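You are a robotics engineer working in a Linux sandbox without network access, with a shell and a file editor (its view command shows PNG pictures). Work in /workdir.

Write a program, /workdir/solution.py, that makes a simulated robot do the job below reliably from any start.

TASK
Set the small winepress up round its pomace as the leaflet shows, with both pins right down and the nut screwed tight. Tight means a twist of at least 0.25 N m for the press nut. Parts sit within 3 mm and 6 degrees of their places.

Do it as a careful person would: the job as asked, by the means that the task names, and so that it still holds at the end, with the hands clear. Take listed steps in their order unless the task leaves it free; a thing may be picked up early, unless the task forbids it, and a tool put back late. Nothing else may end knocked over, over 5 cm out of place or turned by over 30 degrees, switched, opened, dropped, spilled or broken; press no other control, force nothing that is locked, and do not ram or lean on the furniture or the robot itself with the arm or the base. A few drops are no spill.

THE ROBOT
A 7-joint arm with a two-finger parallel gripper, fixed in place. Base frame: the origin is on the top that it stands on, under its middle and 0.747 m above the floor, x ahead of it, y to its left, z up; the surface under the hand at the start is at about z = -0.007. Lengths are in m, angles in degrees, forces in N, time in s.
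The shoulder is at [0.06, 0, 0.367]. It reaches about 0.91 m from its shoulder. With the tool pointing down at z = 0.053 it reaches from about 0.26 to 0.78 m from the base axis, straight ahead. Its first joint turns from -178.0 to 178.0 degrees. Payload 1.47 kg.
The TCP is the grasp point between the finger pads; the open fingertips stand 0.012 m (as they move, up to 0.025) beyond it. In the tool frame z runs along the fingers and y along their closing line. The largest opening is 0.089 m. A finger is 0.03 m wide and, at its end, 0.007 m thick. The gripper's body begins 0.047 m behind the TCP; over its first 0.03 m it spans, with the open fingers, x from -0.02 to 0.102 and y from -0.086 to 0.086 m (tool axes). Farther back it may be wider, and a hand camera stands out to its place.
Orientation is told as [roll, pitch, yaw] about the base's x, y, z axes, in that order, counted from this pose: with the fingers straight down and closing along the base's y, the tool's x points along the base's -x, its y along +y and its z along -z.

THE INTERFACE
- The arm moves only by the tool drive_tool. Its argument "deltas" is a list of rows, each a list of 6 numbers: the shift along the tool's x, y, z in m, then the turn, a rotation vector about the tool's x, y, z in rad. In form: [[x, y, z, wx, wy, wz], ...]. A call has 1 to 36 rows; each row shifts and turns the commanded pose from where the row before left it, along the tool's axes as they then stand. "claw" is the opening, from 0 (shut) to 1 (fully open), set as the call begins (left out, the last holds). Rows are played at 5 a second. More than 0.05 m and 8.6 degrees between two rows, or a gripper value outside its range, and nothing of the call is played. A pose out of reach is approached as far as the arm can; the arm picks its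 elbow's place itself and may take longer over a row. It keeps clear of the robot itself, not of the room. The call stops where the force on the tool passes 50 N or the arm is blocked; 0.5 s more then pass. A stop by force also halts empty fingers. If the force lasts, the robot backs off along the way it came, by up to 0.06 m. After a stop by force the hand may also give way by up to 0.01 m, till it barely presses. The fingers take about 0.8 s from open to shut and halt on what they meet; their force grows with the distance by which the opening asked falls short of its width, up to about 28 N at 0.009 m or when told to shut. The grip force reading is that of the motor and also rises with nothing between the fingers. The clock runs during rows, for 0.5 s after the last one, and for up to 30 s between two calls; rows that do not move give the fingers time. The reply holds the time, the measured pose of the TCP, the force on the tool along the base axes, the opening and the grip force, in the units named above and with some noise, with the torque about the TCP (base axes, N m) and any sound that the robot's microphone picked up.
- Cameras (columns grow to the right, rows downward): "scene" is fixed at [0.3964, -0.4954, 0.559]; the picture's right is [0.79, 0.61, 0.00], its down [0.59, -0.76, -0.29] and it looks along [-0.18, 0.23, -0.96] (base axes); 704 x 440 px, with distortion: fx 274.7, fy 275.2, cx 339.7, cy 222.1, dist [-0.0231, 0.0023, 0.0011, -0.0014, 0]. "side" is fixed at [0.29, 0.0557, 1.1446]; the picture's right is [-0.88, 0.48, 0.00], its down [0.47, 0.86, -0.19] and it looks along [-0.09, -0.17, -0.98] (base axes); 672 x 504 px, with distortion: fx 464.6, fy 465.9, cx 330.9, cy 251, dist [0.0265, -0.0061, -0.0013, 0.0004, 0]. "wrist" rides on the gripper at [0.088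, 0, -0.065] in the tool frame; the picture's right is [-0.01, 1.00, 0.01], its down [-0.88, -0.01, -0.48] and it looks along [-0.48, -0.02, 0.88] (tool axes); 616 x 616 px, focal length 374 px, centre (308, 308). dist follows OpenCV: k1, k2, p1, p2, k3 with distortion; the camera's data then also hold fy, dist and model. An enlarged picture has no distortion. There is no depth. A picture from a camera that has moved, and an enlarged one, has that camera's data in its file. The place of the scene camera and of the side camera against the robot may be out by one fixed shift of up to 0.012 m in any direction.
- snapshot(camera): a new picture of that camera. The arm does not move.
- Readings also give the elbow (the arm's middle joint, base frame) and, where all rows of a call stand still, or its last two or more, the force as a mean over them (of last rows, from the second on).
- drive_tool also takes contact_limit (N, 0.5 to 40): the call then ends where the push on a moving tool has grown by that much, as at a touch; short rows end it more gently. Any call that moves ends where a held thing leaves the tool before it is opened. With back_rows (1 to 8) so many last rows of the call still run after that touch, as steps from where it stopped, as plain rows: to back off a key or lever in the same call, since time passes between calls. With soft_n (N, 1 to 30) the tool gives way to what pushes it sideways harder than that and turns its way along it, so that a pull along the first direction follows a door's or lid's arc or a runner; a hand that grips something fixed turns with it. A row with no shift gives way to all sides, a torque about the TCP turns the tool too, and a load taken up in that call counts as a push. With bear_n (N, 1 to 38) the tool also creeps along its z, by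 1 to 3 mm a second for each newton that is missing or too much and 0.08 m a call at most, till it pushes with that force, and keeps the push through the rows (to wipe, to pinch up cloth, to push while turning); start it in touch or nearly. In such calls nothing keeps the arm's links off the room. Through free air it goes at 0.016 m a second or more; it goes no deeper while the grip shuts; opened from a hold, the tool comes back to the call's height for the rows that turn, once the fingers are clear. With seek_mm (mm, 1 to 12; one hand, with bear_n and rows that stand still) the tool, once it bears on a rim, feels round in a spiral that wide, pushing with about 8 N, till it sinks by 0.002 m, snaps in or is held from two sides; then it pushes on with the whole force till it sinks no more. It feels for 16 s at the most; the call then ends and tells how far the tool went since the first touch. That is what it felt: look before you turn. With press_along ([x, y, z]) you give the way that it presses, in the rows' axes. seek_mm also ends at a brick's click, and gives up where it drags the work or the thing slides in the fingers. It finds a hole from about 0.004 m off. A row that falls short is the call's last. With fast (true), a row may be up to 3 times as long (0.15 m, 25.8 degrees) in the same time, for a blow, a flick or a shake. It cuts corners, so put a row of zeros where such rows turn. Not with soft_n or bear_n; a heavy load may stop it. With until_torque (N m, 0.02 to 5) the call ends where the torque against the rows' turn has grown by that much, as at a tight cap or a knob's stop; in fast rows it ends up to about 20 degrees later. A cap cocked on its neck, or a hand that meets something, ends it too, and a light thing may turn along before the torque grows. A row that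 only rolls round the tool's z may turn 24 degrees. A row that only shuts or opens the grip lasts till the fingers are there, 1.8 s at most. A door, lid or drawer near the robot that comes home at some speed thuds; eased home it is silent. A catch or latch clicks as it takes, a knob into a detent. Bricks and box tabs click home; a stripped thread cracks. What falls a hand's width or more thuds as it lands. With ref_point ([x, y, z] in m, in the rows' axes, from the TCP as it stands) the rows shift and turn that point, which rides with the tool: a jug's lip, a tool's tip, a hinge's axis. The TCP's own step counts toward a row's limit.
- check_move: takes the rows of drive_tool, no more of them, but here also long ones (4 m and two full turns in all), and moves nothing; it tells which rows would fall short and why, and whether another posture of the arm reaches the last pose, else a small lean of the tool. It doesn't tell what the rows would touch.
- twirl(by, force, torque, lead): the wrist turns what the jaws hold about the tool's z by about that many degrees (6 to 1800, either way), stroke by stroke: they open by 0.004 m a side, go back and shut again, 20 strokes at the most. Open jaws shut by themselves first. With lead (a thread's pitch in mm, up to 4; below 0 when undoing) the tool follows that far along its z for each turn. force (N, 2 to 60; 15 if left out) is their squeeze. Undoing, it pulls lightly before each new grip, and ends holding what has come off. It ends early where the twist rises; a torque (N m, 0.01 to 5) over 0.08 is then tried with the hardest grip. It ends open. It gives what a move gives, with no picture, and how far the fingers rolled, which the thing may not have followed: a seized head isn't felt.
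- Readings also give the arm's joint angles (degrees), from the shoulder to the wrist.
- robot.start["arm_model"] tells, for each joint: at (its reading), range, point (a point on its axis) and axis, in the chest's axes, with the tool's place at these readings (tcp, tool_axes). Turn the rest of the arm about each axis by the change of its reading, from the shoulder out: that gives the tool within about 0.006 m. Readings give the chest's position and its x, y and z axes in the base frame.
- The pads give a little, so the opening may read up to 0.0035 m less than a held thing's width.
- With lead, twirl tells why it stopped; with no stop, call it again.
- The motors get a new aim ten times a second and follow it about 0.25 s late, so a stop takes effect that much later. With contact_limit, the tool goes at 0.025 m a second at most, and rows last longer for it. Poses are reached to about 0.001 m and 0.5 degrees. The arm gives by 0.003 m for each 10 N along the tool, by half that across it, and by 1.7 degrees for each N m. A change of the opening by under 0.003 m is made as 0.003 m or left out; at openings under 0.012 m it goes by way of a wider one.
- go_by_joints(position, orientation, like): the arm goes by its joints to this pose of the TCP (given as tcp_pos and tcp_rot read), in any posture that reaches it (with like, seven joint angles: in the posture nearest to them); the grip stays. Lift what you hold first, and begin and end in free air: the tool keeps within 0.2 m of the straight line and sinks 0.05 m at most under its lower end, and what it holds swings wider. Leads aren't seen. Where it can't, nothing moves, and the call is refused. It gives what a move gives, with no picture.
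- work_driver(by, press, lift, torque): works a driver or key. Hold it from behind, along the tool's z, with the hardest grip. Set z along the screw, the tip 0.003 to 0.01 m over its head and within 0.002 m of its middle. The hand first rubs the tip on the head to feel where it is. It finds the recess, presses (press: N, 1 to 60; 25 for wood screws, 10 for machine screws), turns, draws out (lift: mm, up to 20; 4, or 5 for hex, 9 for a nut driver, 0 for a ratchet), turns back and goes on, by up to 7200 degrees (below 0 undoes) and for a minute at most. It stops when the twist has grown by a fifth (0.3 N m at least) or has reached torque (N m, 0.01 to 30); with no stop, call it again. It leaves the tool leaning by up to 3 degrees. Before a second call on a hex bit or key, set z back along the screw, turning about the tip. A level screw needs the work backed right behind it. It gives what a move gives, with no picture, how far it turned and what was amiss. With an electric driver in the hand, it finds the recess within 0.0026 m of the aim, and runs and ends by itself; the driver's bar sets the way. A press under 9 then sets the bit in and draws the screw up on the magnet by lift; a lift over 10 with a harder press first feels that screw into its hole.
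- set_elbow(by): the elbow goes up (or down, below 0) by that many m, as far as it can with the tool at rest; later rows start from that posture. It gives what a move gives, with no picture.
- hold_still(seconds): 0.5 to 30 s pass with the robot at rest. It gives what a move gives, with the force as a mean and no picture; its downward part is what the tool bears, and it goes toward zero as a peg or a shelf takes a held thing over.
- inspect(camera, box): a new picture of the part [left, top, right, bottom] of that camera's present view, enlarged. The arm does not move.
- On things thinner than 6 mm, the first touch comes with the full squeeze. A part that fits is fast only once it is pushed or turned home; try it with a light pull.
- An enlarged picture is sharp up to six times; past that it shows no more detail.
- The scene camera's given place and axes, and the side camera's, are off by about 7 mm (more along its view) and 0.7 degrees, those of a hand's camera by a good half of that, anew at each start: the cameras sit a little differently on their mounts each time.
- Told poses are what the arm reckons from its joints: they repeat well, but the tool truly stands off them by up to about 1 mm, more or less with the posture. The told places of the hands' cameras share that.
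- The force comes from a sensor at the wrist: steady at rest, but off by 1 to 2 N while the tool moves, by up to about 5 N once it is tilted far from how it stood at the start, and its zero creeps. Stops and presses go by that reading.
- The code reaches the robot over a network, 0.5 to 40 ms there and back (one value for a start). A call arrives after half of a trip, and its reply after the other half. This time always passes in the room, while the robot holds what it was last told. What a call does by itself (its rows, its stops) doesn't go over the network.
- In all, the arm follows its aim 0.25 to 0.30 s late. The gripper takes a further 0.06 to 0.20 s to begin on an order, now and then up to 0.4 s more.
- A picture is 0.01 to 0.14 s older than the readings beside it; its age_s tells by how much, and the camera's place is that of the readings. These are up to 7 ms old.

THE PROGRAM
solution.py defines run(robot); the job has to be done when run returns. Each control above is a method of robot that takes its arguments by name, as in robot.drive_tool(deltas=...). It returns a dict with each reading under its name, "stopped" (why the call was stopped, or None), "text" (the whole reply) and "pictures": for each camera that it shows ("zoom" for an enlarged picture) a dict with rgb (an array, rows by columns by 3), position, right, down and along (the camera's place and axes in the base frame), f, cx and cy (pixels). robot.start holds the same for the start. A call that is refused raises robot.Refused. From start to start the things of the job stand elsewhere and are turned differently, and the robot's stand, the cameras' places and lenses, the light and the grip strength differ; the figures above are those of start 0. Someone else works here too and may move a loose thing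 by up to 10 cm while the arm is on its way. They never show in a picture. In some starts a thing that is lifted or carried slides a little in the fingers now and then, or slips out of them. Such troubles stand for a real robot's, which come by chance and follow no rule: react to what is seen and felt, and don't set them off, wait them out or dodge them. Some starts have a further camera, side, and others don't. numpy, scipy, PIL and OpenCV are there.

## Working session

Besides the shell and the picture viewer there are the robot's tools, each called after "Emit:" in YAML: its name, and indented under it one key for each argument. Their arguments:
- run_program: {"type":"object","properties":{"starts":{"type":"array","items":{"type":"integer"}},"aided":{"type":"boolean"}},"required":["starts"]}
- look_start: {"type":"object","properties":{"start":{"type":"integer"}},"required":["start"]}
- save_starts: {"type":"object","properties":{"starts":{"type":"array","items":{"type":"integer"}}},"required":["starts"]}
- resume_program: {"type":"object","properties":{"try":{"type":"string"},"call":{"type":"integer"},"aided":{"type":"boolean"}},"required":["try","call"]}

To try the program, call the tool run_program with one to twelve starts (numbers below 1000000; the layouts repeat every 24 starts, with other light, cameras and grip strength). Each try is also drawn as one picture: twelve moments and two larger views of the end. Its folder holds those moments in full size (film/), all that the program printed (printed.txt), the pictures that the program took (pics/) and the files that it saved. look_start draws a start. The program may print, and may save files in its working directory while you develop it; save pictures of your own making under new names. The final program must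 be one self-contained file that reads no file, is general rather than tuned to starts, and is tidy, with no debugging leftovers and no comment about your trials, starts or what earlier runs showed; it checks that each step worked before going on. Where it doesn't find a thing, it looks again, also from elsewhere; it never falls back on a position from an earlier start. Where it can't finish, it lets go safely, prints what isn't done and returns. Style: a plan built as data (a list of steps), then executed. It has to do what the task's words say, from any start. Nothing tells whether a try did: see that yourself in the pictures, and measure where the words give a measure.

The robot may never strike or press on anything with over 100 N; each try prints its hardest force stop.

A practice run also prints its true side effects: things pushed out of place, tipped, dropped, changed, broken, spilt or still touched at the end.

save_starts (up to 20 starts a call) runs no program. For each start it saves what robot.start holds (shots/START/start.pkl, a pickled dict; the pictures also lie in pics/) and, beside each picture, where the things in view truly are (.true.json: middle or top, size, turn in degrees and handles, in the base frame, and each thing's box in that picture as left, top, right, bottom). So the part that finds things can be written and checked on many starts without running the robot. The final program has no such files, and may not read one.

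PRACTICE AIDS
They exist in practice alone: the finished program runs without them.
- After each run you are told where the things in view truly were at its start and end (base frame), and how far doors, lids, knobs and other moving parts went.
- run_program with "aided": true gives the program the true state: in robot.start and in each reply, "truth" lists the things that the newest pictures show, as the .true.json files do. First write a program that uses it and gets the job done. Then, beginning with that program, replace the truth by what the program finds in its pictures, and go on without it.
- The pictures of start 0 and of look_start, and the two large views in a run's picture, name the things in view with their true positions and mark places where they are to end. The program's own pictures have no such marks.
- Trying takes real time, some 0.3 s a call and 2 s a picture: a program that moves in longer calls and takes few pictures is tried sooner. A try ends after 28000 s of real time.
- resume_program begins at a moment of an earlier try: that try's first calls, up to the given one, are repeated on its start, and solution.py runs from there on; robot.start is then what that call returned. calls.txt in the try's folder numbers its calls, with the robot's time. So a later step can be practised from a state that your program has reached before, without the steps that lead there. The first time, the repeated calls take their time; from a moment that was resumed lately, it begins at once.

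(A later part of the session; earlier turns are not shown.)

```bash
cd /workdir && cat src/e_arm.py src/f_plan.py
```

```text
# ---------------------------------------------------------------- the arm

class Kinematics:
    """The arm's chain of joints, from the model that the robot gives."""

    def __init__(self, start):
        model, chest = start["arm_model"], np.array(start["chest position"])
        self.zero = np.radians(model["at"])
        self.limits = np.radians(np.array(model["range"]) + np.outer([6, 6, 6, 1.5, 6, 6, 6], [1, -1])).T
        self.pivots, self.axes = np.array(model["point"]) + chest, unit(np.array(model["axis"]))
        self.tool = shift(*(model["tcp"] + chest))
        self.tool[:3, :3] = np.transpose(model["tool_axes"])
        self.shoulder = self.pivots[0]

    def forward(self, joints):
        """Tool poses, joint places and joint axes for rows of joint angles."""
        chain = np.tile(np.eye(4), (len(joints), 1, 1))
        pivots, axes = [], []
        for angles, pivot, axis in zip((joints - self.zero).T, self.pivots, self.axes):
            pivots.append(chain[:, :3, :3] @ pivot + chain[:, :3, 3])
            axes.append(chain[:, :3, :3] @ axis)
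            link = np.tile(np.eye(4), (len(joints), 1, 1))
            link[:, :3, :3] = Rotation.from_rotvec(np.outer(angles, axis)).as_matrix()
            link[:, :3, 3] = pivot - link[:, :3, :3] @ pivot
            chain = chain @ link
        return chain @ self.tool, np.stack(pivots, 1), np.stack(axes, 1)

    def solve(self, poses):
        """Elbow-up joint angles for these tool poses, whether they reach them, and the joints' places."""
        poses = np.array(poses)
        polar = np.radians([self.to_polar(pose)[[0, 3]] for pose in poses])
        joints = np.c_[polar[:, 0], np.tile([0.2, 0, 1.8, 0, 1.0], (len(poses), 1)), -polar[:, 1]]
        for count in range(28):
            tools, pivots, axes = self.forward(joints)
            turns = Rotation.from_matrix(poses[:, :3, :3] @ tools[:, :3, :3].transpose(0, 2, 1)).as_rotvec()
            miss = np.c_[poses[:, :3, 3] - tools[:, :3, 3], 0.3 * turns][..., None]
            effect = np.concatenate([np.cross(axes, tools[:, None, :3, 3] - pivots), 0.3 * axes], 2)
            ease = (joints * [0, 0, -0.3, 0, -0.1, 0, 0] * (count < 18))[..., None]
            cause = effect.transpose(0, 2, 1)
            step = (ease + effect @ np.linalg.solve(cause @ effect + 2e-4 * np.eye(6), miss - cause @ ease))[..., 0]
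            joints = np.clip(joints + step / np.maximum(1, np.abs(step).max(1, keepdims=True) / 0.4), *self.limits)
        stretch = norm(pivots[:, 5] - self.shoulder) / (norm(pivots[:, 3] - self.shoulder) + norm(pivots[:, 5] - pivots[:, 3]))
        return np.degrees(joints), (norm(miss[..., 0]) < MM) & (stretch < 0.988), pivots

    def to_polar(self, pose):
        """A tool pose as bearing, distance and height about the first joint, then spin, lean and cant."""
        out = pose[:3, 3] - self.shoulder
        axes = turn("z", -bearing(out)) @ pose @ DOWN
        lean, cant = bearing([norm(axes[:2, 0]), -axes[2, 0]]), bearing([axes[2, 2], axes[2, 1]])
        return np.array([bearing(out), norm(out[:2]), pose[2, 3], yaw_of(axes), lean, cant])

    def from_polar(self, polar):
        angle, distance, height, spin, lean, cant = polar
        return (shift(*self.shoulder[:2]) @ turn("z", angle) @ shift(distance, 0, height)
                @ turn("z", spin) @ turn("y", lean) @ turn("x", cant) @ DOWN)

    def sweep(self, stations, step=0.04):
        """Tool poses, a row apart, that lead round the robot through these polar stations."""
        stations = np.array(stations)
        angle, distance, height, spin, lean, cant = np.diff(stations, axis=0).T
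        lengths = norm(np.c_[np.radians(angle) * np.maximum(stations[1:, 1], stations[:-1, 1]), distance, height])
        rows = np.r_[0, np.cumsum(np.maximum(lengths / step, (np.hypot(angle + spin, lean) + abs(cant)) / 8.3))]
        return [self.from_polar([np.interp(row, rows, column) for column in stations.T])
                for row in np.linspace(0, rows[-1], int(rows[-1]) + 2)[1:]]


def between(a, b, step=0.045, angle=8.4):
    """Poses on the straight way from a to b."""
    twist = to_twist(inverse(a) @ b)
    count = max(1, int(np.ceil(max(norm(twist[:3]) / step, np.degrees(norm(twist[3:])) / angle))))
    return [a @ from_twist(twist * (k + 1) / count) for k in range(count)]


class Arm:
    """Moves the tool and keeps track of its commanded pose."""

    def __init__(self, robot):
        self.robot = robot
        self.kinematics = Kinematics(robot.start)
        self.reading = robot.start
        self.aim = self.pose
        self.mount = np.eye(4)

    @property
    def pose(self):
        pose = shift(*self.reading["tcp_pos"])
        pose[:3, :3] = Rotation.from_euler("xyz", self.reading["tcp_rot"], degrees=True).as_matrix()
        return pose @ turn("y", 180)

    @property
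    def opening(self):
        return self.reading["opening"] / MM

    @property
    def twist(self):
        return self.reading["ft_torque"][2]

    @property
    def joints(self):
        return np.array(self.reading["joint angles"])

    def look(self):
        picture = self.robot.snapshot(camera="wrist")["pictures"]["wrist"]
        return View(picture, self.mount, self.pose, round(self.opening))

    def follow(self, poses, opening=None, rest=0, **options):
        """Drives through the poses; True if nothing stopped the tool."""
        if opening is not None:
            options["claw"] = float(np.clip(opening / WIDEST, 0, 1))
        poses = list(poses) + [poses[-1]] * rest
        for first in range(0, len(poses), 36):
            rows, aim = [], self.aim
            for pose in poses[first:first + 36]:
                row = to_twist(inverse(aim) @ pose)
                rows.append([*row[:3].round(4).tolist(), *np.radians(np.degrees(row[3:]).round(2)).tolist()])
                aim = aim @ from_twist(rows[-1])
            self.reading = self.robot.drive_tool(deltas=rows, **options)
            stopped = self.reading["stopped"] or "out of reach" in self.reading["text"]
            self.aim = self.pose if stopped else aim
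            if stopped:
                return False
        return True

    def line(self, goal, step=0.045, **options):
        return self.follow(between(self.aim, goal, step), **options)

    def trim(self, local=np.eye(4)):
        """Counts further moves from where a point that rides with the tool has come to rest."""
        self.aim = shift(*((self.pose - self.aim) @ local)[:3, 3]) @ self.aim

    def rise(self, height, step=0.02, **options):
        return self.line(shift(z=height) @ self.aim, step, **options)

    def set_fingers(self, opening):
        self.follow([self.aim], opening)

    def take_posture(self, pose):
        """Goes to a pose in free air and brings the elbow up, little by little."""
        joints = self.kinematics.solve([pose])[0][0]
        angles = Rotation.from_matrix((pose @ turn("y", 180))[:3, :3]).as_euler("xyz", degrees=True)
        for like in np.linspace(self.joints, joints, 2 + int(abs(joints - self.joints)[2] / 20))[1:]:
            self.reading = self.robot.go_by_joints(position=pose[:3, 3].tolist(), orientation=angles.tolist(),
                                                   like=like.tolist())
            self.aim = self.pose

    def mend_posture(self):
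        """Brings the elbow back up where it has strayed."""
        if abs(self.joints[2] - self.kinematics.solve([self.aim])[0][0, 2]) > 25:
            with suppress(self.robot.Refused):
                self.take_posture(self.aim)


# ---------------------------------------------------------------- choosing grips and routes

HOVER = 0.06
HANDLING = 15.0


def cheapest(options, rough, extra):
    """The option for which the rough and the extra cost add up to least, and that sum."""
    best, least = None, np.inf
    for option in sorted(options, key=rough):
        if rough(option) >= least:
            break
        cost = rough(option) + extra(option)
        if cost < least:
            best, least = option, cost
    return best, least


def shortest(graph, source, targets):
    """The nodes on the cheapest path to one of the targets, and its cost."""
    totals, before = dijkstra(graph, directed=False, indices=source, return_predecessors=True)
    path = [min(targets, key=totals.item)]
    while before[path[0]] >= 0:
        path.insert(0, before[path[0]])
    return path, totals[path[-1]]


def crowding(tree, points, margin):
    """A cost for each row of points that grows as they come within the margin of the tree's points."""
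    nearness = (1 - np.minimum(tree.query(points, distance_upper_bound=margin)[0] / margin, 1)) ** 2
    return 10 * nearness.max(-1) + 40 * nearness.mean(-1)


def tightness(tool, opening, cloud):
    """A cost for how near the hand comes to the points; endless where it would touch them."""
    local = apply(inverse(tool), cloud)
    local = local[((local > [-0.085, -0.115, -0.275]) & (local < [0.14, 0.115, 0.035])).all(1)]
    hulls, cost = hand_hulls(opening), 0.0
    for part, least, ample in ((hulls[:2] + hulls[5:7], 1.0, 4.0), (hulls[2:5] + hulls[7:], 3.5, 18.0)):
        gap = hull_distance(part, local).min(initial=1.0) / MM
        cost += np.inf if gap < least else 3 * (max(ample - gap, 0) / (ample - least)) ** 2
    return cost


class Hazard:
    """A grid of costs that grow steeply toward the known things and the unknown space."""
    CELL, MARGIN = 0.01, 0.04

    def __init__(self, scene, held):
        self.corner = np.r_[REACH_LOW, scene.table]
        self.size = np.r_[(REACH_HIGH - REACH_LOW) / self.CELL, 66].astype(int)
        self.costs = 0
        for points, weight in ((scene.cloud(held), 2.0), (scene.unknown.data, 1.5)):
            free = np.ones(self.size, bool)
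            free[self.cells(points)] = False
            gaps = np.clip(distance_transform_edt(free, self.CELL), 0.005, self.MARGIN)
            self.costs = self.costs + weight * ((self.MARGIN / gaps) ** 3 - 1)
        self.built_on = self.costs[..., :25].max(2) > 10

    def cells(self, points):
        cells = ((points - self.corner) / self.CELL + 0.5).astype(np.int32)
        return tuple(np.clip(cells[..., axis], 0, self.size[axis] - 1) for axis in range(3))

    def of(self, bodies):
        """A cost for each row of points, which also keeps them off the table."""
        costs = self.costs[self.cells(bodies)]
        return costs.max(-1) + 4 * costs.mean(-1) + 1e4 * np.maximum(self.corner[2] + 0.015 - bodies[..., 2].min(-1), 0)

    def of_fall(self, loads):
        """A cost for how far each load would fall, and for what it would fall on."""
        heights = np.maximum(loads[..., 2].min(-1) - self.corner[2], 0)
        return (4 * (1 - np.exp(-heights / 0.08)) + 8 * heights) * (1 + self.built_on[self.cells(loads)[:2]].mean(-1))


def descent(pose):
    return [shift(z=height) @ pose for height in (0.05, 0.02, 0.0)]


@dataclass(eq=False)
class Move:
    """A thing is taken with a grip and brought along a way; take and put are the turns by which it is counted."""
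    thing: Thing
    grip: Grip
    take: np.ndarray
    put: np.ndarray
    way: list
    cost: float
    lifts: bool = True


class Planner:
    def __init__(self, kinematics, scene):
        self.kinematics, self.scene = kinematics, scene
        self.shunned = []

    def strain(self, tools, known):
        """A cost for the arm's posture at each tool pose, and for poses that failed before; endless out of reach."""
        joints, reached, pivots = self.kinematics.solve(tools)
        low, high = np.degrees(self.kinematics.limits)
        spare = np.minimum(joints - low, high - joints)
        shares = np.linspace(0, 1, 8)[:, None, None]
        links = np.concatenate([pivots[:, a] + shares * (pivots[:, b] - pivots[:, a]) for a, b in ((3, 5), (5, 6))])
        links = links.transpose(1, 0, 2)
        cost = 3 * (np.maximum(1 - spare / [20, 20, 20, 5, 20, 20, 25], 0) ** 2).sum(1)
        cost += 5 * crowding(known, links, 0.1) + 3 * crowding(self.scene.unknown, links, 0.09)
        cost += 500 * np.maximum(self.scene.table + 0.07 - links[..., 2].min(1), 0)
        for tool in self.shunned:
            cost += 20 * np.exp(-(((tools - tool) / [0.6, 0.6, 0.6, 0.04]) ** 2).sum((1, 2)))
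        return np.where(reached, cost, np.inf)

    def effort(self, grip, way, cloud, known):
        """A cost for moving a thing along a way with a grip, and for drawing the open hand back from its end."""
        tools = [pose @ grip.tool for pose in way[::-1]]
        tools += [tools[0] @ shift(z=-back) for back in (0.02, HOVER)]
        if min(apply(tool, hand_corners(grip.opening))[:, 2].min() for tool in tools) < self.scene.table + 1.5 * MM:
            return np.inf
        tight = 0.0
        for tool in tools:
            tight = max(tight, tightness(tool, grip.opening, cloud))
            if tight == np.inf:
                return tight
        hands = np.array([apply(tool, hand_cloud(grip.opening)) for tool in tools])
        return tight + 3 * crowding(self.scene.unknown, hands, 0.03).max() + self.strain(tools, known).max()

    def choose(self, thing, grips, goals, stops=(), last_grips=None):
        """The first of the cheapest moves that bring a thing along one of the goals, if need be by way of stops.

        Goals and stops are ways: lists of the thing's poses that end where it is set down.
        """
        cloud, spins, grips = self.scene.cloud(thing), thing.kind.turns, [grip for grip in grips if grip.lifts]
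        known, ways = cKDTree(cloud), [descent(thing.pose), *goals, *stops]
        ends = np.array([[way[-1] @ spin for spin in spins] for way in ways])
        tools = np.array([ends @ grip.tool for grip in grips])
        usable = np.array([(poses[..., 2, :3] @ hand_corners(grip.opening).T).min(-1) + poses[..., 2, 3] > self.scene.table
                           for grip, poses in zip(grips, tools)])
        usable[[grip not in (last_grips or grips) for grip in grips], 1:1 + len(goals)] = False
        costs, checked = np.full(usable.shape, np.inf), set()
        if usable.any():
            costs[usable] = self.strain(tools[usable], known)
        handling = np.array([[(HANDLING + grip.cost) / 2] for grip in grips])
        graph = np.zeros((len(ways) + len(grips),) * 2)
        while True:
            graph[len(ways):, :len(ways)] = np.nan_to_num(costs.min(2) + handling, posinf=0)
            path, total = shortest(csr_matrix(graph), 0, range(1, 1 + len(goals)))
            if total == np.inf:
                return None
            pairs = [(max(pair) - len(ways), min(pair)) for pair in zip(path, path[1:])]
            holds = [(grip, way, costs[grip, way].argmin()) for grip, way in pairs]
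            if checked.issuperset(holds):
                (grip, _, take), (_, way, put) = holds[:2]
                return Move(thing, grips[grip], spins[take], spins[put], ways[way], total)
            for grip, way, spin in set(holds) - checked:
                costs[grip, way, spin] = self.effort(grips[grip], [pose @ spins[spin] for pose in ways[way]], cloud, known)
            checked.update(holds)

    def slide(self, thing, grips, goals):
        """The cheapest move that slides a thing straight to one of the goals, each a pose and its cost."""
        cloud, spins = self.scene.cloud(thing), thing.kind.turns
        known = cKDTree(cloud)
        holds = list(itertools.product(grips, range(len(spins))))
        strains = dict(zip(holds, self.strain([thing.pose @ spins[spin] @ grip.tool for grip, spin in holds], known)))

        @lru_cache(maxsize=None)
        def taking(grip, spin):
            return self.effort(grip, [thing.pose @ spins[spin]], cloud, known)

        def extra(option):
            (grip, spin), (goal, _) = option
            way = [pose @ spins[spin] for pose in between(thing.pose, goal, 0.02)]
            return taking(grip, spin) + (self.effort(grip, way, cloud, known) if taking(grip, spin) < np.inf else 0)

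        best, cost = cheapest(itertools.product(holds, goals), lambda option: option[0][0].cost + strains[option[0]] + option[1][1], extra)
        if best is None:
            return None
        (grip, spin), (goal, _) = best
        return Move(thing, grip, spins[spin], spins[spin], [goal], cost, lifts=False)

    def lanes(self, thing):
        """Poses to which a thing can slide, each with a cost for how cramped or far it lies there."""
        scene, body, goals = self.scene, apply(thing.pose, thing.shape.cloud), []
        round_it = cKDTree(np.vstack([scene.cloud(thing), scene.unknown.data]))
        least = min(round_it.query(body)[0].min() - MM, 0.008)
        for angle, length in itertools.product(range(0, 360, 20), (0.04, 0.07, 0.11)):
            way = apply(turn("z", angle), [length, 0, 0])
            gaps = [round_it.query(body + share * way)[0].min() for share in np.linspace(0.1, 1, 8)]
            if min(gaps) > least and gaps[-1] > 0.008:
                distance = norm((thing.middle + way - self.kinematics.shoulder)[:2])
                goals.append((shift(*way) @ thing.pose, 100 * max(abs(distance - 0.48) - 0.16, 0) - 100 * min(gaps[-1], 0.06)))
        return goals

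    def stops(self, thing, tilts, count=2):
        """Ways to set a thing down on free parts of the table, at these tilts; a pin stands only in its block."""
        scene, ways = self.scene, []
        if thing.kind is PIN:
            tilts = PIN.rests[1:]
            ways = [[shift(z=height) @ hole for height in (0.06, 0.038, 0.0)] for hole in scene.pin_holes()]
        spots = np.array([self.kinematics.from_polar([angle, distance, scene.table, 0, 0, 0])[:3, 3]
                          for angle in range(-100, 91, 5) for distance in np.arange(0.3, 0.66, 0.025)])
        room = cKDTree(np.vstack([scene.cloud(thing), scene.unknown.data])[:, :2]).query(spots[:, :2])[0] - thing.shape.radius
        costs = np.where(room > 0.01, norm(spots - thing.middle) - 6 * np.minimum(room, 0.07), np.inf)
        for _ in range(count):
            spot = spots[costs.argmin()]
            if costs.min() < np.inf:
                ways += [descent(shift(*spot) @ turn("z", yaw) @ thing.shape.laid(tilt))
                         for tilt in tilts for yaw in range(0, 360, 45)]
            costs[norm(spots - spot) < 0.15] = np.inf
        return ways

    def outlook(self, point, start, views, *left_out):
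        """A tool pose from which the camera sees a point, from another side than in these pictures."""
        known, polar = cKDTree(self.scene.cloud(*left_out)), self.kinematics.to_polar(shift(*point) @ DOWN)
        sights = [shift(*-(CAMERA + distance * np.array([-0.34, 0, 0.94]))) for distance in (0.3, 0.36, 0.46)]
        tools = np.array([self.kinematics.from_polar([*polar[:3], *angles]) @ sight for sight in sights
                          for angles in itertools.product(range(-120, 121, 60), range(-50, 11, 15), (-15, 0, 15))])
        rays = np.array([apply(tool, CAMERA) for tool in tools]) - point
        hands = np.array([apply(tool, hand_cloud(int(WIDEST))) for tool in tools])
        costs = self.strain(tools, known) + 8 * (1 - unit(rays)[:, 2]) + 6 * norm(rays)
        costs += [apart(start, tool)[1] / 90 + 9 * (tool[2, 3] < 0.22) for tool in tools]
        for tree in (known, self.scene.unknown):
            costs += 3 * crowding(tree, hands, 0.06) + crowding(tree, point + np.linspace(0.2, 1, 12)[:, None] * rays[:, None], 0.03) / 4
        for view in views:
            costs += 6 * np.maximum(1 - norm(unit(rays) - unit(view.eye - point)) / 0.45, 0)
        return tools[costs.argmin()]

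    def route(self, start, goal, opening, held=None):
        """Tool poses that keep the hand clear of things and its load low, and for each whether it is tight there."""
        kinematics, known = self.kinematics, cKDTree(self.scene.cloud(held))
        load = apply(held.local, held.shape.coarse) if held else np.empty((0, 3))
        body, ends = np.vstack([load, hand_cloud(opening)]), [kinematics.to_polar(start), kinematics.to_polar(goal)]

        def room(tools):
            points = np.array([apply(tool, body) for tool in tools])
            gaps = [tree.query(points, distance_upper_bound=0.05)[0] for tree in (known, self.scene.unknown)]
            return np.min([*gaps, 2 * (points[..., 2] - self.scene.table)], axis=(0, 2))

        tools = kinematics.sweep(ends)
        if held or room([start, *tools]).min() < 0.04 or self.strain(tools, known).max() > 3:
            tools = kinematics.sweep(self.detour(*ends, body, len(load), known, Hazard(self.scene, held)), 0.025 if held else 0.035)
        tight = room([start, *tools]) < 0.014
        return list(zip(tools, tight[:-1] | tight[1:]))

    def detour(self, a, b, body, loaded, known, hazard):
        """The cheapest polar stations from a to b, on a grid of progress, distance and height."""
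        def marks(column, others):
            others = others[np.minimum(abs(others - a[column]), abs(others - b[column])) > 0.012]
            return np.unique(np.r_[a[column], b[column], others])

        shares = np.linspace(0, 1, len(self.kinematics.sweep([a, np.r_[b[0], a[1:3], b[3:]]], 0.03)) + 1)
        distances = marks(1, np.arange(0.22, max(a[1], b[1], 0.66), 0.03))
        heights = marks(2, np.arange(min(a[2], b[2]), max(a[2], b[2], 0.46), 0.03))
        stations = np.tile((a + np.outer(shares, b - a))[:, None, None], (1, len(distances), len(heights), 1))
        stations[..., 1], stations[..., 2] = distances[:, None], heights
        tools, costs = np.zeros((*stations.shape[:3], 4, 4)), np.ones(stations.shape[:3])
        for layer, poses, cost in zip(stations, tools, costs):
            poses[:] = self.kinematics.from_polar(layer[0, 0] * [1, 0, 0, 1, 1, 1])
            poses[..., :3, 3] += layer[..., 1:3] @ turn("z", layer[0, 0, 0])[:3, ::2].T
            points = body @ poses[0, 0, :3, :3].T + poses[..., None, :3, 3]
            cost += hazard.of(points) + (hazard.of_fall(points[..., :loaded, :]) if loaded else 0)
        first, second = cKDTree(np.argwhere(costs)).query_pairs(1.8, output_type="ndarray").T
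        lengths = norm((tools.reshape(-1, 16)[first] - tools.reshape(-1, 16)[second]) * np.tile([0.07, 0.07, 0.07, 1], 4))
        source, target = (np.ravel_multi_index((layer, distances.searchsorted(end[1]), heights.searchsorted(end[2])), costs.shape)
                          for layer, end in ((0, a), (len(shares) - 1, b)))
        checked = np.zeros(costs.shape, bool)
        while True:
            graph = csr_matrix((lengths * (costs.flat[first] + costs.flat[second]) + 1e-9, (first, second)), (costs.size,) * 2)
            path, _ = shortest(graph, source, [target])
            near = np.isin(np.arange(costs.size), path).reshape(costs.shape)
            if checked[near].all():
                break
            fresh = binary_dilation(near, iterations=2) & ~checked
            costs[fresh] += np.minimum(self.strain(tools[fresh], known) ** 2, 1e4)
            checked |= fresh
        stations = stations.reshape(-1, 6)[path]
        return [a, *(stations[1:] + stations[:-1]) / 2, b]
```

```bash
cd /workdir && cat src/g_job.py; cat dev/trace.py dev/lib.py dev/sum.sh dev/l.sh dev/build.sh
```

```text
# ---------------------------------------------------------------- looking and handling

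class Job:
    def __init__(self, robot):
        self.arm = Arm(robot)
        self.kinematics = self.arm.kinematics
        self.scene = Scene()
        self.planner = Planner(self.kinematics, self.scene)
        self.base = self.scene.lost[0]
        self.held = self.grip = None
        self.tight = False
        self.troubles = Trouble, robot.Refused
        self.circles = itertools.cycle((0.46, 0.36, 0.54))

    # ---- moving about

    def travel(self, goal, opening=None):
        """Brings the tool to a pose in free air, slowly and by feel where the way is tight."""
        arm = self.arm
        route = self.planner.route(arm.aim, goal, round(max(arm.opening, opening or 0)), self.held)
        for (_, tight), rows in itertools.groupby(enumerate(route), lambda row: (row[0] // 12, row[1][1])):
            free = arm.follow([tool for _, (tool, _) in rows], opening, **({"contact_limit": 8} if tight else {}))
            self.check_hold()
            if not free:
                self.planner.shunned.append(goal)
                raise Trouble("the arm did not get there")
            if not tight:
                arm.mend_posture()

    def sweep_to(self, polar):
        kinematics = self.kinematics
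        if not self.arm.follow(kinematics.sweep([kinematics.to_polar(self.arm.aim), polar]), rest=1):
            raise Trouble("the arm was stopped")

    # ---- finding things

    def overview(self, distance):
        """Pictures of the whole table from above."""
        arm, views = self.arm, []
        here = self.kinematics.to_polar(arm.aim)[0]
        arm.rise(0.48 - arm.aim[2, 3], 0.045, opening=WIDEST)
        arm.take_posture(self.kinematics.from_polar([here, 0.42, 0.5, 0, -27, 0]))
        for angle in np.linspace(-100, 88, 8)[::1 if here < 0 else -1]:
            self.sweep_to([angle, distance, 0.5, 0, -27, 0])
            views.append(arm.look())
        return views

    def find_base(self, views):
        """Finds the base and looks at it from four sides; while it is bare, that also tells how the camera sits."""
        arm, scene, base = self.arm, self.scene, self.base
        base.pose = Search(views, REACH_LOW, REACH_HIGH, scene.table, 0.005).likely(base.shape, np.eye(4), 0, 1)[0][1]
        angle, distance = self.kinematics.to_polar(base.pose @ DOWN)[:2]
        self.sweep_to([angle, distance, 0.45, -135, 0, 0])
        close = []
        for spin in (-135, -45, 45, 135):
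            self.sweep_to([angle, distance, 0.33, spin, 0, 0])
            close.append(arm.look())

        def refine():
            if all(thing.holder is None for thing in scene.things):
                base.pose, arm.mount = calibrate(base.shape, base.pose, views + close)
                scene.table = base.pose[2, 3]
                for view in views + close:
                    view.pose = view.told @ arm.mount

        base.pose = fit(base.shape, base.pose, close, (8, 8, 8, 0.01, 0.01, 0.1), scene.besides(), (18, 14, 10, 6))
        refine()
        x, y = centre = base.pose[:2, 3]
        search = Search(close, centre - 0.145, centre + 0.145, scene.table, 0.002)
        marks = search.likely(Shape(*base_marks()), np.eye(4), 360, 1)[0][1]
        base.pose = fit(base.shape, shift(x, y, scene.table) @ turn("z", yaw_of(marks)), close, STANDING, scene.besides())
        refine()
        if likeness(base.shape, base.pose, close, scene.besides()) < 0.65:
            raise Trouble("the press base was not found")
        scene.regain(base)
        return close

    def survey(self):
        """Looks all over the table for the lost things and for free space, each time from elsewhere."""
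        scene, views = self.scene, self.overview(next(self.circles))
        close = self.find_base(views) if self.base in scene.lost else []
        search = Search(views, REACH_LOW, REACH_HIGH, scene.table, 0.0025)
        for thing in list(scene.lost):
            scene.find(thing, search, close=False)
        if close:
            scene.carve(views + close)

    def look_at(self, thing, views=()):
        """These pictures and two more of the thing's place, from other sides."""
        arm, views = self.arm, list(views)
        for _ in range(2):
            self.travel(self.planner.outlook(thing.middle, arm.aim, views, thing), WIDEST)
            views.append(arm.look())
        return views

    def review(self, *things):
        """Looks whether these things and those round the first are where they were, and finds those that are not."""
        scene, views, middle = self.scene, self.look_at(things[0]), things[0].middle
        for thing in list(scene.things):
            plain = sum(view.share(thing.shape, thing.pose, scene.besides(thing)) for view in views) > 1.3
            if thing in things or plain and norm(thing.middle - middle) < 0.25 and (not thing.holder or self.base in things):
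                if not scene.measure(thing, views, thing.freedom):
                    scene.lose(thing)
            if self.base in scene.lost:
                raise Trouble("the press base is not where it was")
        near = [thing for thing in scene.lost if norm((thing.middle - middle)[:2]) < 0.25]
        if near:
            views = self.look_at(near[0], views)
        for thing in near:
            centre = thing.middle[:2]
            scene.find(thing, Search(views, centre - 0.27, centre + 0.27, scene.table, 0.0025), close=True)

    def seek(self, thing):
        """Looks for a lost thing where it was last, then all over the table."""
        self.review(thing)
        if thing in self.scene.lost:
            self.survey()
        if thing in self.scene.lost:
            raise Trouble(f"a {thing.kind.name} was not found")

    # ---- measuring

    def check_hold(self):
        if self.held and abs(self.arm.opening - self.grip.width + 1) > 4.5:
            raise Trouble(f"the fingers do not hold the {self.held.kind.name}")

    def sight(self):
        """Measures the held thing and the base in one picture, where enough of them is in sight."""
        self.check_hold()
        scene, thing, base, view = self.scene, self.held, self.base, self.arm.look()
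        if len(view.edges(thing.shape, thing.pose, scene.besides(thing))) > 0.6 * len(view.edges(thing.shape, thing.pose)):
            slides = (2, 0.3, 2, 0.8, 4, 3), (4, 0.3, 4, 0.8, 10, 6)
            if not any(scene.measure(thing, [view], slide, self.arm.pose @ self.grip.anchor) for slide in slides):
                raise Trouble(f"the {thing.kind.name} is not in the fingers as it was")
        near = norm((thing.middle - base.middle)[:2]) < 0.13
        if near and len(view.edges(base.shape, base.pose, scene.besides(base))) > 60:
            if not scene.measure(base, [view], (0.5, 0.5, 0.1, 0.01, 0.01, 0.1), reaches=(5, 3, 2, 1.5)):
                raise Trouble("the press base is not where it was")

    def at(self, seat, x=0.0, y=0.0, z=0.0, yaw=0.0):
        """The pose that lies off a seat by so many millimetres along its axes."""
        return self.base.pose @ seat @ shift(x * MM, y * MM, z * MM) @ turn("z", yaw)

    def offset(self, seat):
        """How far the held thing is off a seat (mm)."""
        return (inverse(self.at(seat)) @ self.held.pose)[:3, 3] / MM

    def turned_to(self, thing, seat):
        """The seat, turned as the thing allows so that it comes nearest to how the thing lies."""
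        if thing.kind.symmetry and thing.kind is not NUT:
            return min((seat @ spin for spin in thing.kind.turns), key=lambda turned: apart(thing.pose, self.at(turned))[1])
        return seat @ turn("z", yaw_of(inverse(self.at(seat)) @ thing.pose))

    def misfit(self, thing, seat):
        """How far (mm) any point of a thing is off its place in a seat, sideways and in height."""
        cloud = thing.shape.cloud
        misses = (apply(thing.pose, cloud) - apply(self.at(self.turned_to(thing, seat)), cloud)) / MM
        return norm(misses[:, :2]).max(), np.abs(misses[:, 2]).max()

    def seat_near(self, thing, aside, above):
        """The seat that a thing is off by no more than this (mm), if there is one."""
        return next((seat for step in PLAN if step.kind is thing.kind for seat in step.seats
                     if np.less(self.misfit(thing, seat), (aside, above)).all()), None)

    # ---- taking and putting

    def grasp(self, move):
        """Brings the open hand to a thing, looks at it once more and shuts the fingers on it."""
        arm, thing, grip = self.arm, move.thing, move.grip
        thing.pose = thing.pose @ move.take
        self.travel(thing.pose @ grip.tool @ shift(z=-HOVER), grip.opening)
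        self.planner.shunned.append(arm.aim)
        if not self.scene.measure(thing, [arm.look()], np.minimum(thing.freedom, STANDING)):
            raise Trouble(f"the {thing.kind.name} is not where it was")
        arm.line(thing.pose @ grip.tool @ shift(z=-0.04), rest=1)
        arm.trim()
        if not arm.line(thing.pose @ grip.tool, 4 * MM, contact_limit=4):
            arm.line(arm.aim @ shift(z=-0.04))
            raise Trouble("the fingers met something")
        arm.set_fingers(0)
        self.held, self.grip = thing, grip
        thing.pose, thing.seat = thing.pose @ inverse(move.put), None
        thing.give_to(arm)
        self.check_hold()
        self.planner.shunned.pop()

    def lift(self):
        """Raises the held thing till it is clear of all that stands round it."""
        self.check_hold()
        body, cloud = apply(self.held.pose, self.held.shape.cloud), self.scene.cloud(self.held)
        near = cloud[cKDTree(body[:, :2]).query(cloud[:, :2], distance_upper_bound=6 * MM)[0] < 1]
        rise = max(near[:, 2].max(initial=-1) - body[:, 2].min(), 0) + 0.02
        if not self.carry(shift(z=rise) @ self.arm.aim @ self.held.local, 5 * MM, contact_limit=12):
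            raise Trouble(f"the {self.held.kind.name} is caught")

    def carry(self, pose, step=0.045, **options):
        """Moves the held thing straight to a pose; True if nothing stopped it."""
        free = self.arm.line(pose @ inverse(self.held.local), step, **options)
        self.check_hold()
        return free

    def poise(self, pose, within=0.45):
        """Brings the held thing to a pose close by, within so many millimetres."""
        for _ in range(3):
            distance, angle = apart(self.held.pose, pose)
            if distance < within * MM and angle < 0.8:
                break
            self.arm.trim(self.held.local)
            self.carry(pose, rest=3, contact_limit=6)

    def lower(self, seat, gap):
        """Lowers the held thing to within gap (mm) of a seat; where it meets a rim, it feels round for the way on."""
        height, tries = max(self.offset(seat)[2] - 1.2, 0), 0
        while tries < len(FEELERS):
            self.poise(self.at(seat, *FEELERS[tries], height + 1.2))
            self.carry(self.at(seat, *FEELERS[tries], -6), 1.5 * MM, contact_limit=3)
            sunk = height - self.offset(seat)[2]
            height -= sunk
            if height < gap:
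                return
            self.sight()
            tries = 0 if sunk > 4 and tries else tries + 1
        raise Trouble(f"the {self.held.kind.name} does not go right down")

    def let_go(self, holder=None):
        arm = self.arm
        self.held.give_to(holder)
        self.held = None
        arm.set_fingers(max(self.grip.opening, arm.opening + 8))
        arm.line(arm.aim @ shift(z=-HOVER), 0.012)

    def park(self, way):
        """Sets the held thing down off the press."""
        self.travel(way[0] @ inverse(self.held.local))
        with suppress(Trouble):
            self.sight()
        self.carry(way[1], 4 * MM, contact_limit=4)
        self.lower(inverse(self.base.pose) @ way[-1], 15) if tilt_of(way[-1]) < 1 else self.set_down()
        self.let_go()

    def set_down(self):
        """Lowers the held thing where it is, till it touches."""
        fall = apply(self.held.pose, self.held.shape.cloud)[:, 2].min() - self.scene.table + 0.01
        self.arm.rise(-fall, 2 * MM, contact_limit=3)

    def aside(self, thing, grips):
        """A move that sets a thing down on a free spot, as nearly upright as the hand can."""
        kind = thing.kind
        for tilt in (0, 30, 50, 70):
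            tilts = [turn("y", tilt) @ turn("z", side) for side in range(0, max(kind.symmetry, 1) if tilt else 1, 90)]
            goals = self.planner.stops(thing, tilts)
            move = goals and self.planner.choose(thing, grips, goals)
            if move:
                return move
        return None

    def free_hand(self):
        """Leaves the hand empty: what it still holds is set down, where it is if there is no better place."""
        arm, thing = self.arm, self.held
        if thing and self.seat_near(thing, 12, 14) is None:
            with suppress(*self.troubles):
                self.lift()
                move = self.aside(thing, [Grip(inverse(thing.local), self.grip.anchor, self.grip.width, 0)])
                if move:
                    thing.pose = thing.pose @ inverse(move.put)
                    self.park(move.way)
        if self.held:
            if arm.opening > 3:
                self.set_down()
                self.let_go()
            self.held = None
            self.scene.lose(thing)

    # ---- the steps

    def free_seats(self, step):
        return [seat for seat in step.seats if all(thing.seat is not seat for thing in self.scene.things)]

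    def plan(self, step, thing):
        """The next move that brings a thing toward a free seat, and that seat if it gets there."""
        kind, planner, move = thing.kind, self.planner, None
        seat = self.seat_near(thing, step.way[step.entry][1] + 12, step.way[step.entry][2] + 5)
        seats = self.free_seats(step)
        if any(seat is free for free in seats):
            move = planner.slide(thing, step.grips, [(self.at(self.turned_to(thing, seat)), 0.0)])
            if move:
                return move, seat
        seats = [(seat, yaw) for seat in seats for yaw in step.yaws]
        goals = [[self.at(seat @ turn("z", yaw), *offset) for offset in step.way] for seat, yaw in seats]
        if not self.scene.roofed(thing):
            move = planner.choose(thing, step.grips, goals)
            if not move or move.cost > 2.2 * HANDLING:
                move = planner.choose(thing, kind.grips, goals, planner.stops(thing, kind.rests), step.grips)
            if move:
                return move, next((seat for (seat, _), way in zip(seats, goals) if way is move.way), None)
            move = self.aside(thing, kind.grips)
        move = move or planner.slide(thing, kind.grips, planner.lanes(thing))
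        if not move:
            raise Trouble(f"the hand cannot get at the {kind.name}")
        move.cost = 9 * HANDLING
        return move, None

    def bring(self, step, seat):
        """Brings the held thing along the step's way to where it enters its seat; backs out where it is stopped."""
< truncated lines 307-413 >
...ene.measure(nut, [arm.look()], (0.4, 0.4, 1, 0.3, 0.3, 5)):
            raise Trouble("the nut is not on the spindle as it was")
        first = (yaw_of(nut.pose) - angle - CATCH + 70) % 180 - 70
        job.sweep_to(fork(38, first + 12))
        if not arm.line(job.kinematics.from_polar(fork(10, first + 12)), contact_limit=5, rest=2):
            arm.rise(0.03)
            raise Trouble("the fingers met something")
        unloaded = arm.twist
        stroke = [job.kinematics.from_polar(fork(10, spin)) for spin in np.arange(first + 6, -96, -6)]
        job.tight = not arm.follow(stroke, until_torque=0.15) and tighten(arm, unloaded)
        last = job.kinematics.to_polar(arm.pose)[3]
        nut.pose = nut.pose @ shift(z=(last - first) / 360 * PITCH * MM) @ turn("z", last - first)
        arm.follow([job.kinematics.from_polar(fork(height, last + 7)) for height in (10, 10, 24, 38)])
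        if job.tight:
            return
    raise Trouble("the nut does not get tight")


@dataclass(eq=False)
class Step:
    """A step of the leaflet.

    seats are the places of its parts in the base's axes. A part comes to a seat by a way of offsets (mm)
    in the seat's axes, turned by one of the yaws; from the entry-th offset on, the action puts it in.
    It has to end within slack (mm) of the seat.
    """
    name: str
    kind: Kind
    grips: list
    seats: list
    way: list
    entry: int
    action: object = set_in
    slack: float = 2.4
    yaws: tuple = (0,)


def seats(count, x, z):
    return [turn("z", 180 * side) @ shift(x * MM, 0, z * MM) for side in range(count)]


PLAN = [
    Step("cage halves", HALF, HALF.grips, seats(2, 0, TRAY_FLOOR),
         [(0, 50, 38), (0, 22, 25), (0, 22, 3), (0, 11, 0), (0, 0, 0)], 2, slide_in, slack=2.0),
    Step("pins", PIN, PIN.grips, seats(2, SOCKET_X, 48), [(0, 0, 125), (0, 0, 100), (0, 0, 40), (0, 0, 0)], 1, slack=4.0),
    Step("boards", BOARD, BOARD.grips, seats(2, 0, 120), [(0, 15, 65), (0, 0.5, 45), (0, 0, 20), (0, 0, 0)], 1),
    Step("blocks", BLOCK, BLOCK.grips, seats(2, BLOCK_X, 136), [(10, 0, 55), (0, 0, 35), (0, 0, 5), (0, 0, 0)], 2),
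    Step("plate", PLATE, PLATE.grips, seats(1, 0, 170), [(0, 0, 75), (0, 0, 53), (0, 0, 0)], 1, slack=3.5),
    Step("nut", NUT, NUT.grips, seats(1, 0, 198), [(0, 0, 46), (0, 0, 24), (0, 0, 10)], 1, screw_on, slack=3.5,
         yaws=tuple(range(0, 180, 30))),
]


def run(robot):
    job = Job(robot)
    settled = False
    for _ in range(40):
        try:
            if not settled:
                job.recover()
            step = next((step for step in PLAN if job.free_seats(step)), None)
            if step is None:
                return
            job.advance(step)
            settled = True
        except job.troubles as trouble:
            print(trouble)
            settled = False
    with suppress(*job.troubles):
        job.free_hand()
        job.arm.rise(0.05)
    print("Not done:", ", ".join(step.name for step in PLAN if job.free_seats(step)))


# ======================= development tracing (not part of the final file)
import pickle, time, traceback, os
np.set_printoptions(suppress=True, precision=1, linewidth=200, floatmode='fixed')
_L = open('log.txt', 'w'); _S = dict(job=None, n=0, truth=[], k=0, step=None)
import re
def log(a): print(re.sub(r'(?<=\S) +', ' ', a).replace('[ ', '['), file=_L, flush=True)
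def _tw(p):
    t = to_twist(p); return np.r_[t[:3] * 1000, np.degrees(t[3:])]
def _rel(p):
    j = _S['job']; q = inverse(j.base.pose) @ p if j and j.base else p
    return np.r_[q[:3, 3] * 1000, yaw_of(q), np.degrees(q[:2, 2])]
_KNOWN = ('t:', 'tcp_', 'contact_force', 'ft_torque', 'opening', 'finger_force', 'joint angles', 'elbow', 'joints allow', 'chest', 'mean force', 'truth')
class _Robot:
    def __init__(s, r): s.r = r; s.start = r.start; s.Refused = r.Refused
    def __getattr__(s, name):
        f = getattr(s.r, name)
        def call(**kw):
            _S['n'] += 1
            try: r = f(**kw)
            except s.r.Refused as e: log(f"  #{_S['n']} {name} REFUSED {e}"); raise
            if 'truth' in r and name in ('snapshot', 'inspect'): _S['truth'] = r['truth']
            if name in ('snapshot', 'inspect'): _S['pic'] = _S['n']; return r
            extra = ' | '.join(l for l in r['text'].split('\n') if not l.startswith(_KNOWN))
            extra = extra.replace('the force on the tool changed by as much as was asked', 'touch').split('; the commanded pose')[0] + (' |' + extra.split('; the commanded pose')[1].split('|', 1)[1] if '; the commanded pose' in extra and '|' in extra.split('; the commanded pose')[1] else '')
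            if name == 'check_move':
                if 'every row' not in extra: log(f"  #{_S['n']} check: {extra}")
                return r
            p = shift(*r['tcp_pos']); p[:3, :3] = Rotation.from_euler('xyz', r['tcp_rot'], degrees=True).as_matrix(); p = p @ turn('y', 180)
            j = _S['job']; o = {k: (round(v, 2) if isinstance(v, float) else v) for k, v in kw.items() if k not in ('deltas', 'position', 'orientation', 'like')}
            w = ('H', _rel(p @ j.held.local)) if j and j.held and j.held.holder is j.arm else ('T', _rel(p @ DOWN))
            log(f"  #{_S['n']} {r['t']:.1f} {name[:2]}{len(kw.get('deltas', []))} {o or ''} {w[0]}{w[1]} F{r['contact_force']} Mz{r['ft_torque'][2]} o{r['opening']*1000:.1f} g{r['finger_force']:.0f} {[round(a) for a in r['joint angles']] if len(kw.get('deltas', 'x' * 9)) > 8 and 'contact_limit' not in kw else ''} {extra[:260]}".replace(', ', ',').replace('  ', ' ').replace('  ', ' ').replace("'", '').replace('contact_limit: ', 'cl'))
            return r
        return call
def _overlay(view, shape, pose, others, tag):
    im = np.ascontiguousarray(view.rgb[:, :, ::-1]); k = 1232 / im.shape[1]
    im = cv2.resize(im, None, fx=k, fy=k, interpolation=cv2.INTER_CUBIC)
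    for u in (view.project(apply(pose, shape.points[view.edges(shape, pose, others)])) + .5) * k - .5:
        cv2.circle(im, (int(u[0] * 16), int(u[1] * 16)), 20, (0, 255, 0), -1, cv2.LINE_AA, 4)
    cv2.imwrite(f"m{_S['pic']:03d}_{tag}.jpg", im)
_init = Job.__init__
def _ji(s, robot): _init(s, robot); _S['job'] = s
Job.__init__ = _ji
_lk = likeness
def likeness(shape, pose, views, others=()):
    v = _lk(shape, pose, views, others); _S['last'] = (v, pose); return v
def _truth(thing):
    c = apply(thing.pose, thing.shape.middle)
    T = [t for t in _S['truth'] if t['name'].endswith(thing.kind.name)]
    if not T: return ''
    t = min(T, key=lambda t: norm(c - t['centre']))
    return f"err{(c - t['centre']) * 1000} yaw{(yaw_of(thing.pose) - t['yaw'] + 90) % 180 - 90:.1f} tilt {tilt_of(thing.pose):.1f}/{t['tilt']}"
_me = Scene.measure
def _dump(s, thing, views, **k):
    j = _S['job']
    pickle.dump(dict(kind=thing.kind.name, held=thing.holder is j.arm, anchor=j.grip.anchor if j.grip else None, mount=j.arm.mount, truth=_S['truth'], table=s.table,
        views=[(getattr(w, 'number', 0), w.tool, w.opening) for w in views], others=[(t.kind.name, t.pose) for t in s.things if t is not thing], **k), _M); _M.flush()
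def _measure(s, thing, views, *a, **k):
    j = _S['job']; before = thing.pose; ok = _me(s, thing, views, *a, **k); pose = thing.pose; v = _lk(thing.shape, pose, views, s.besides(thing))
    fr = j.arm.pose @ j.grip.anchor if thing.holder is j.arm else before
    d = _tw(inverse(fr) @ pose @ inverse(before) @ fr); odd = not ok or v < .68 or norm(d[:3]) > 1.5 or norm(d[3:]) > 2
    log(f"  {'PIC' if odd else 'pic'}{_S['pic']}x{len(views)} {thing.kind.name}{' (held)' if thing.holder is j.arm else ''} {'' if ok else 'FAIL '}{v:.2f} d={d} at{_rel(pose)} {_truth(thing)}")
    if odd or len(views) == 1 and thing is not j.base: _overlay(views[-1], thing.shape, pose, s.besides(thing), thing.kind.name.replace(' ', ''))
    _dump(s, thing, views, before=before, after=pose, ok=ok, like=v, args=(a, k))
    return ok
_M = open('measures.pkl', 'wb')
Scene.measure = _measure
_fi = Scene.find
def _find(s, thing, search, close):
    before = thing.pose; t0 = time.process_time(); _fi(s, thing, search, close); ok = thing in s.things
    v = _lk(thing.shape, thing.pose, search.views, s.besides(thing))
    log(f"  {'FIND' if close or not ok else 'find'}{_S['pic']} {thing.kind.name} close={close} ok={ok} {v:.2f} at{_rel(thing.pose)} {_truth(thing)} cpu {time.process_time() - t0:.0f}")
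    if close: _overlay(search.views[-1], thing.shape, thing.pose, s.besides(thing), 'find' + thing.kind.name.replace(' ', ''))
    if close: _dump(s, thing, search.views, before=before, after=thing.pose, ok=ok, like=v, find=True)
Scene.find = _find
_vi = View.__init__
def _view(s, *a): _vi(s, *a); s.number = _S.get('pic', 0)
View.__init__ = _view
def _wrap(cls, name, show=lambda r: ''):
    f = getattr(cls, name)
    def g(s, *a, **k):
        t0 = time.process_time()
        if cls is Job: log(f"{name} {[getattr(x, 'name', None) or getattr(getattr(x, 'kind', None), 'name', '') for x in a]} (next call {_S['n'] + 1})")
        if name == 'advance': _save(s)
        try: r = f(s, *a, **k)
        except Trouble as e: log(f"!! {name}: {e}"); raise
        if cls is not Job: log(f"  {name} {show(r)} cpu {time.process_time() - t0:.1f}")
        return r
    setattr(cls, name, g)
def _save(s):
    T = s.scene.things
    pickle.dump(dict(table=s.scene.table, unknown=s.scene.unknown.data.astype(np.float16), mount=s.arm.mount, aim=s.arm.aim,
        things=[(t.kind.name, t.local, T.index(t.holder) if t.holder in T else None) for t in T]), open(f"state{_S['n']}.pkl", 'wb'))
for _n in ('advance', 'park', 'grasp', 'let_go', 'survey', 'seek', 'aside', 'recover'):
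    if hasattr(Job, _n): _wrap(Job, _n)
_pol = lambda p: (_S['job'].kinematics.to_polar(p) * [1, 1000, 1000, 1, 1, 1]).round().astype(int)
for _n in ('choose', 'slide'): _wrap(Planner, _n, lambda m: 'None' if m is None else f"cost {m.cost:.1f} g{(m.thing.kind.grips + [m.grip]).index(m.grip)} w{m.grip.width} pick{_pol(m.thing.pose @ m.take @ m.grip.tool)} put{_pol(m.way[-1] @ m.put @ m.grip.tool)}")
_wrap(Planner, 'outlook', lambda p: str(_pol(p)))
_wrap(Planner, 'route', lambda r: f'n{len(r)} tight{sum(t for _, t in r)} rz' + str([tuple(_pol(p)[1:3].tolist()) for p, _ in r[::5]]))
_mf = Job.inspect
def _inspect(s, *things):
    _mf(s, *things)
    for t in things:
        m = min((s.misfit(t, seat) for step in PLAN if step.kind is t.kind for seat in step.seats), key=sum)
        log(f"VERIFY {t.kind.name} {m[0]:.1f}/{m[1]:.1f}{'' if t.seat is not None else ' NO'} n{sum(t.seat is not None for t in s.scene.things)}@{_S['n']}")
Job.inspect = _inspect
_run = run
_print = print
def print(*a, **k):
    if k or not isinstance(a[0], Exception): _print(*a, **k)
def run(robot):
    try: _run(_Robot(robot))
    except Exception as e:
        log(traceback.format_exc()); print('ERR', repr(e))
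    log(f'cpu {time.process_time():.0f}')
import sys,glob,pickle,time,os
for _f in sorted(glob.glob('/workdir/src/*.py')): exec(compile(open(_f).read(),_f,'exec'))
np.set_printoptions(suppress=True,precision=2,linewidth=170)
def load(i):
    return pickle.load(open(glob.glob(f'/workdir/runs/01[012]_start{i}/survey.pkl')[0],'rb'))
OFF={'press base':(12.5,0),'cage half':(32,180),'half-moon board':(29.5,180)}
def tpose(t):
    dy,fl=OFF.get(t['name'],(0,0))
    return shift(*t['centre'][:2],t['foot_top_z'][0])@turn('z',t['yaw']+fl)@shift(0,-dy*MM)
def draw(v,shape,pose,others=(),col=(0,255,0),im=None,k=1):
    im=cv2.resize(v.rgb[:,:,::-1],None,fx=k,fy=k,interpolation=cv2.INTER_CUBIC) if im is None else im
    for u in (v.project(apply(pose,shape.points[v.edges(shape,pose,others)]))+.5)*k-.5: cv2.circle(im,(int(u[0]*16),int(u[1]*16)),10,col,-1,cv2.LINE_AA,4)
    return im
def tile(ims,cols,out='/workdir/dev/a.png',w=None):
    if w: ims=[cv2.resize(m,(w,int(w*ims[0].shape[0]/ims[0].shape[1])),interpolation=cv2.INTER_AREA) for m in ims]
    ims=list(ims)+[np.zeros_like(ims[0])]*(-len(ims)%cols)
    cv2.imwrite(out,np.vstack([np.hstack(ims[i:i+cols]) for i in range(0,len(ims),cols)]))
def truths(T):
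    R={}
    for t in T:
        p=tpose(t)
        if not any(apart(p,q)[0]<.01 for q in R.get(t['name'],[])): R.setdefault(t['name'],[]).append(p)
    a,b=R['locking pin']; R['pin block']=[shift(*((a[:2,3]+b[:2,3])/2),R['press base'][0][2,3])@turn('z',bearing(a[:,3]-b[:,3]))]
    return R
def calibrated(i):
    D,T=load(i); R=truths(T); f=f'/tmp/cal{i}.pkl'
    V=[View(p,np.eye(4),tool,o) for tag,p,tool,o in D if tag!='start']
    if not os.path.exists(f):
        B=base_shape(); pickle.dump(calibrate(B,fit(B,R['press base'][0],V[-4:],(8,8,8,.01,.01,4),reaches=(14,10,6)),V),open(f,'wb'))
    p,m=pickle.load(open(f,'rb'))
    for v in V: v.pose=v.told@m
    return V,p,R
import json
KN={k.name:k for k in KINDS}
def run_pics(run):
    N=[int(l.split()[0]) for l in open(f'/workdir/runs/{run}/calls.txt') if l.split()[-1] in('snapshot','inspect')]
    F=sorted([f for f in glob.glob(f'/workdir/runs/{run}/pics/*.png') if not os.path.basename(f).startswith('000')],key=lambda f:int(os.path.basename(f).split('_')[0]))
    return dict(zip(N,F))
def picture(f):
    p=json.load(open(f[:-3]+'json')); p['rgb']=cv2.imread(f)[:,:,::-1]; return p
def measures(run,want=lambda m:True):
    P=run_pics(run); f=open(f'/workdir/runs/{run}/measures.pkl','rb')
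    while True:
        try: m=pickle.load(f)
        except EOFError: return
        m['n']=m['views'][-1][0]
        if not want(m) or any(n not in P for n,_,_ in m['views']): continue
        m['V']=[View(picture(P[n]),m['mount'],t,o) for n,t,o in m['views']]; m['O']=[(KN[k].shape,p) for k,p in m['others']]; m['K']=KN[m['kind']]
        yield m
def tw(p):
    t=to_twist(p); return np.r_[t[:3]*1000,np.degrees(t[3:])]
#!/bin/bash
# sum.sh RUN [width]: short story of each try
for d in /workdir/runs/$1*; do echo "== $(basename $d)"; grep -vE '^!! (grasp|seek|park)' $d/log.txt | grep -E '^(VERIFY|park|seek|survey|aside|!!|cpu|Traceback|[A-Za-z_.<>]*(Error|Trouble))|FAIL|FIND|REFUSED|check:|left the tool|heard|out of reach|blocked|passed' | sed -E 's/^!! advance: the/!!/; s/^VERIFY (cage )?/V /; s/ \(next call ([0-9]+)\)/@\1/; s/ d=\[[^]]*\].*//; s/^ +(#[0-9]+) [0-9.]+ .*g[0-9]+ (\[[^]]*\])? ?/\1 /; s/ at\[[^]]*\]//; s/ close=True ok=/ /; s/stopped in row [0-9]+: //; s/ ?\[(.., )*.?.?\]//' | cut -c1-${2:-90} | uniq | head -${3:-40} | tr '\n' ';' | sed 's/; */; /g'; echo; done
#!/bin/bash
# l.sh RUNDIRPREFIX from to [width]: log lines between two call numbers
awk -v a=$2 -v b=$3 '{ if (match($0,/^ +(#|pic|PIC|FIND)[0-9]+/)) { s=substr($0,RSTART,RLENGTH); gsub(/[^0-9]/,"",s); n=s+0 } if (n>=a && n<=b) print }' /workdir/runs/$1/log.txt | grep -vE '^  (route|outlook)|se0' | sed -E 's/^ +//; s/stopped in row/row/; s/([[ ,])-?0\.0/\10/g' | cut -c1-${4:-150}
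#!/bin/bash
# build.sh [extra dev files...]
cd /workdir; cat src/*.py "$@" > solution.py; python3 -m py_compile solution.py && rm -rf __pycache__
```

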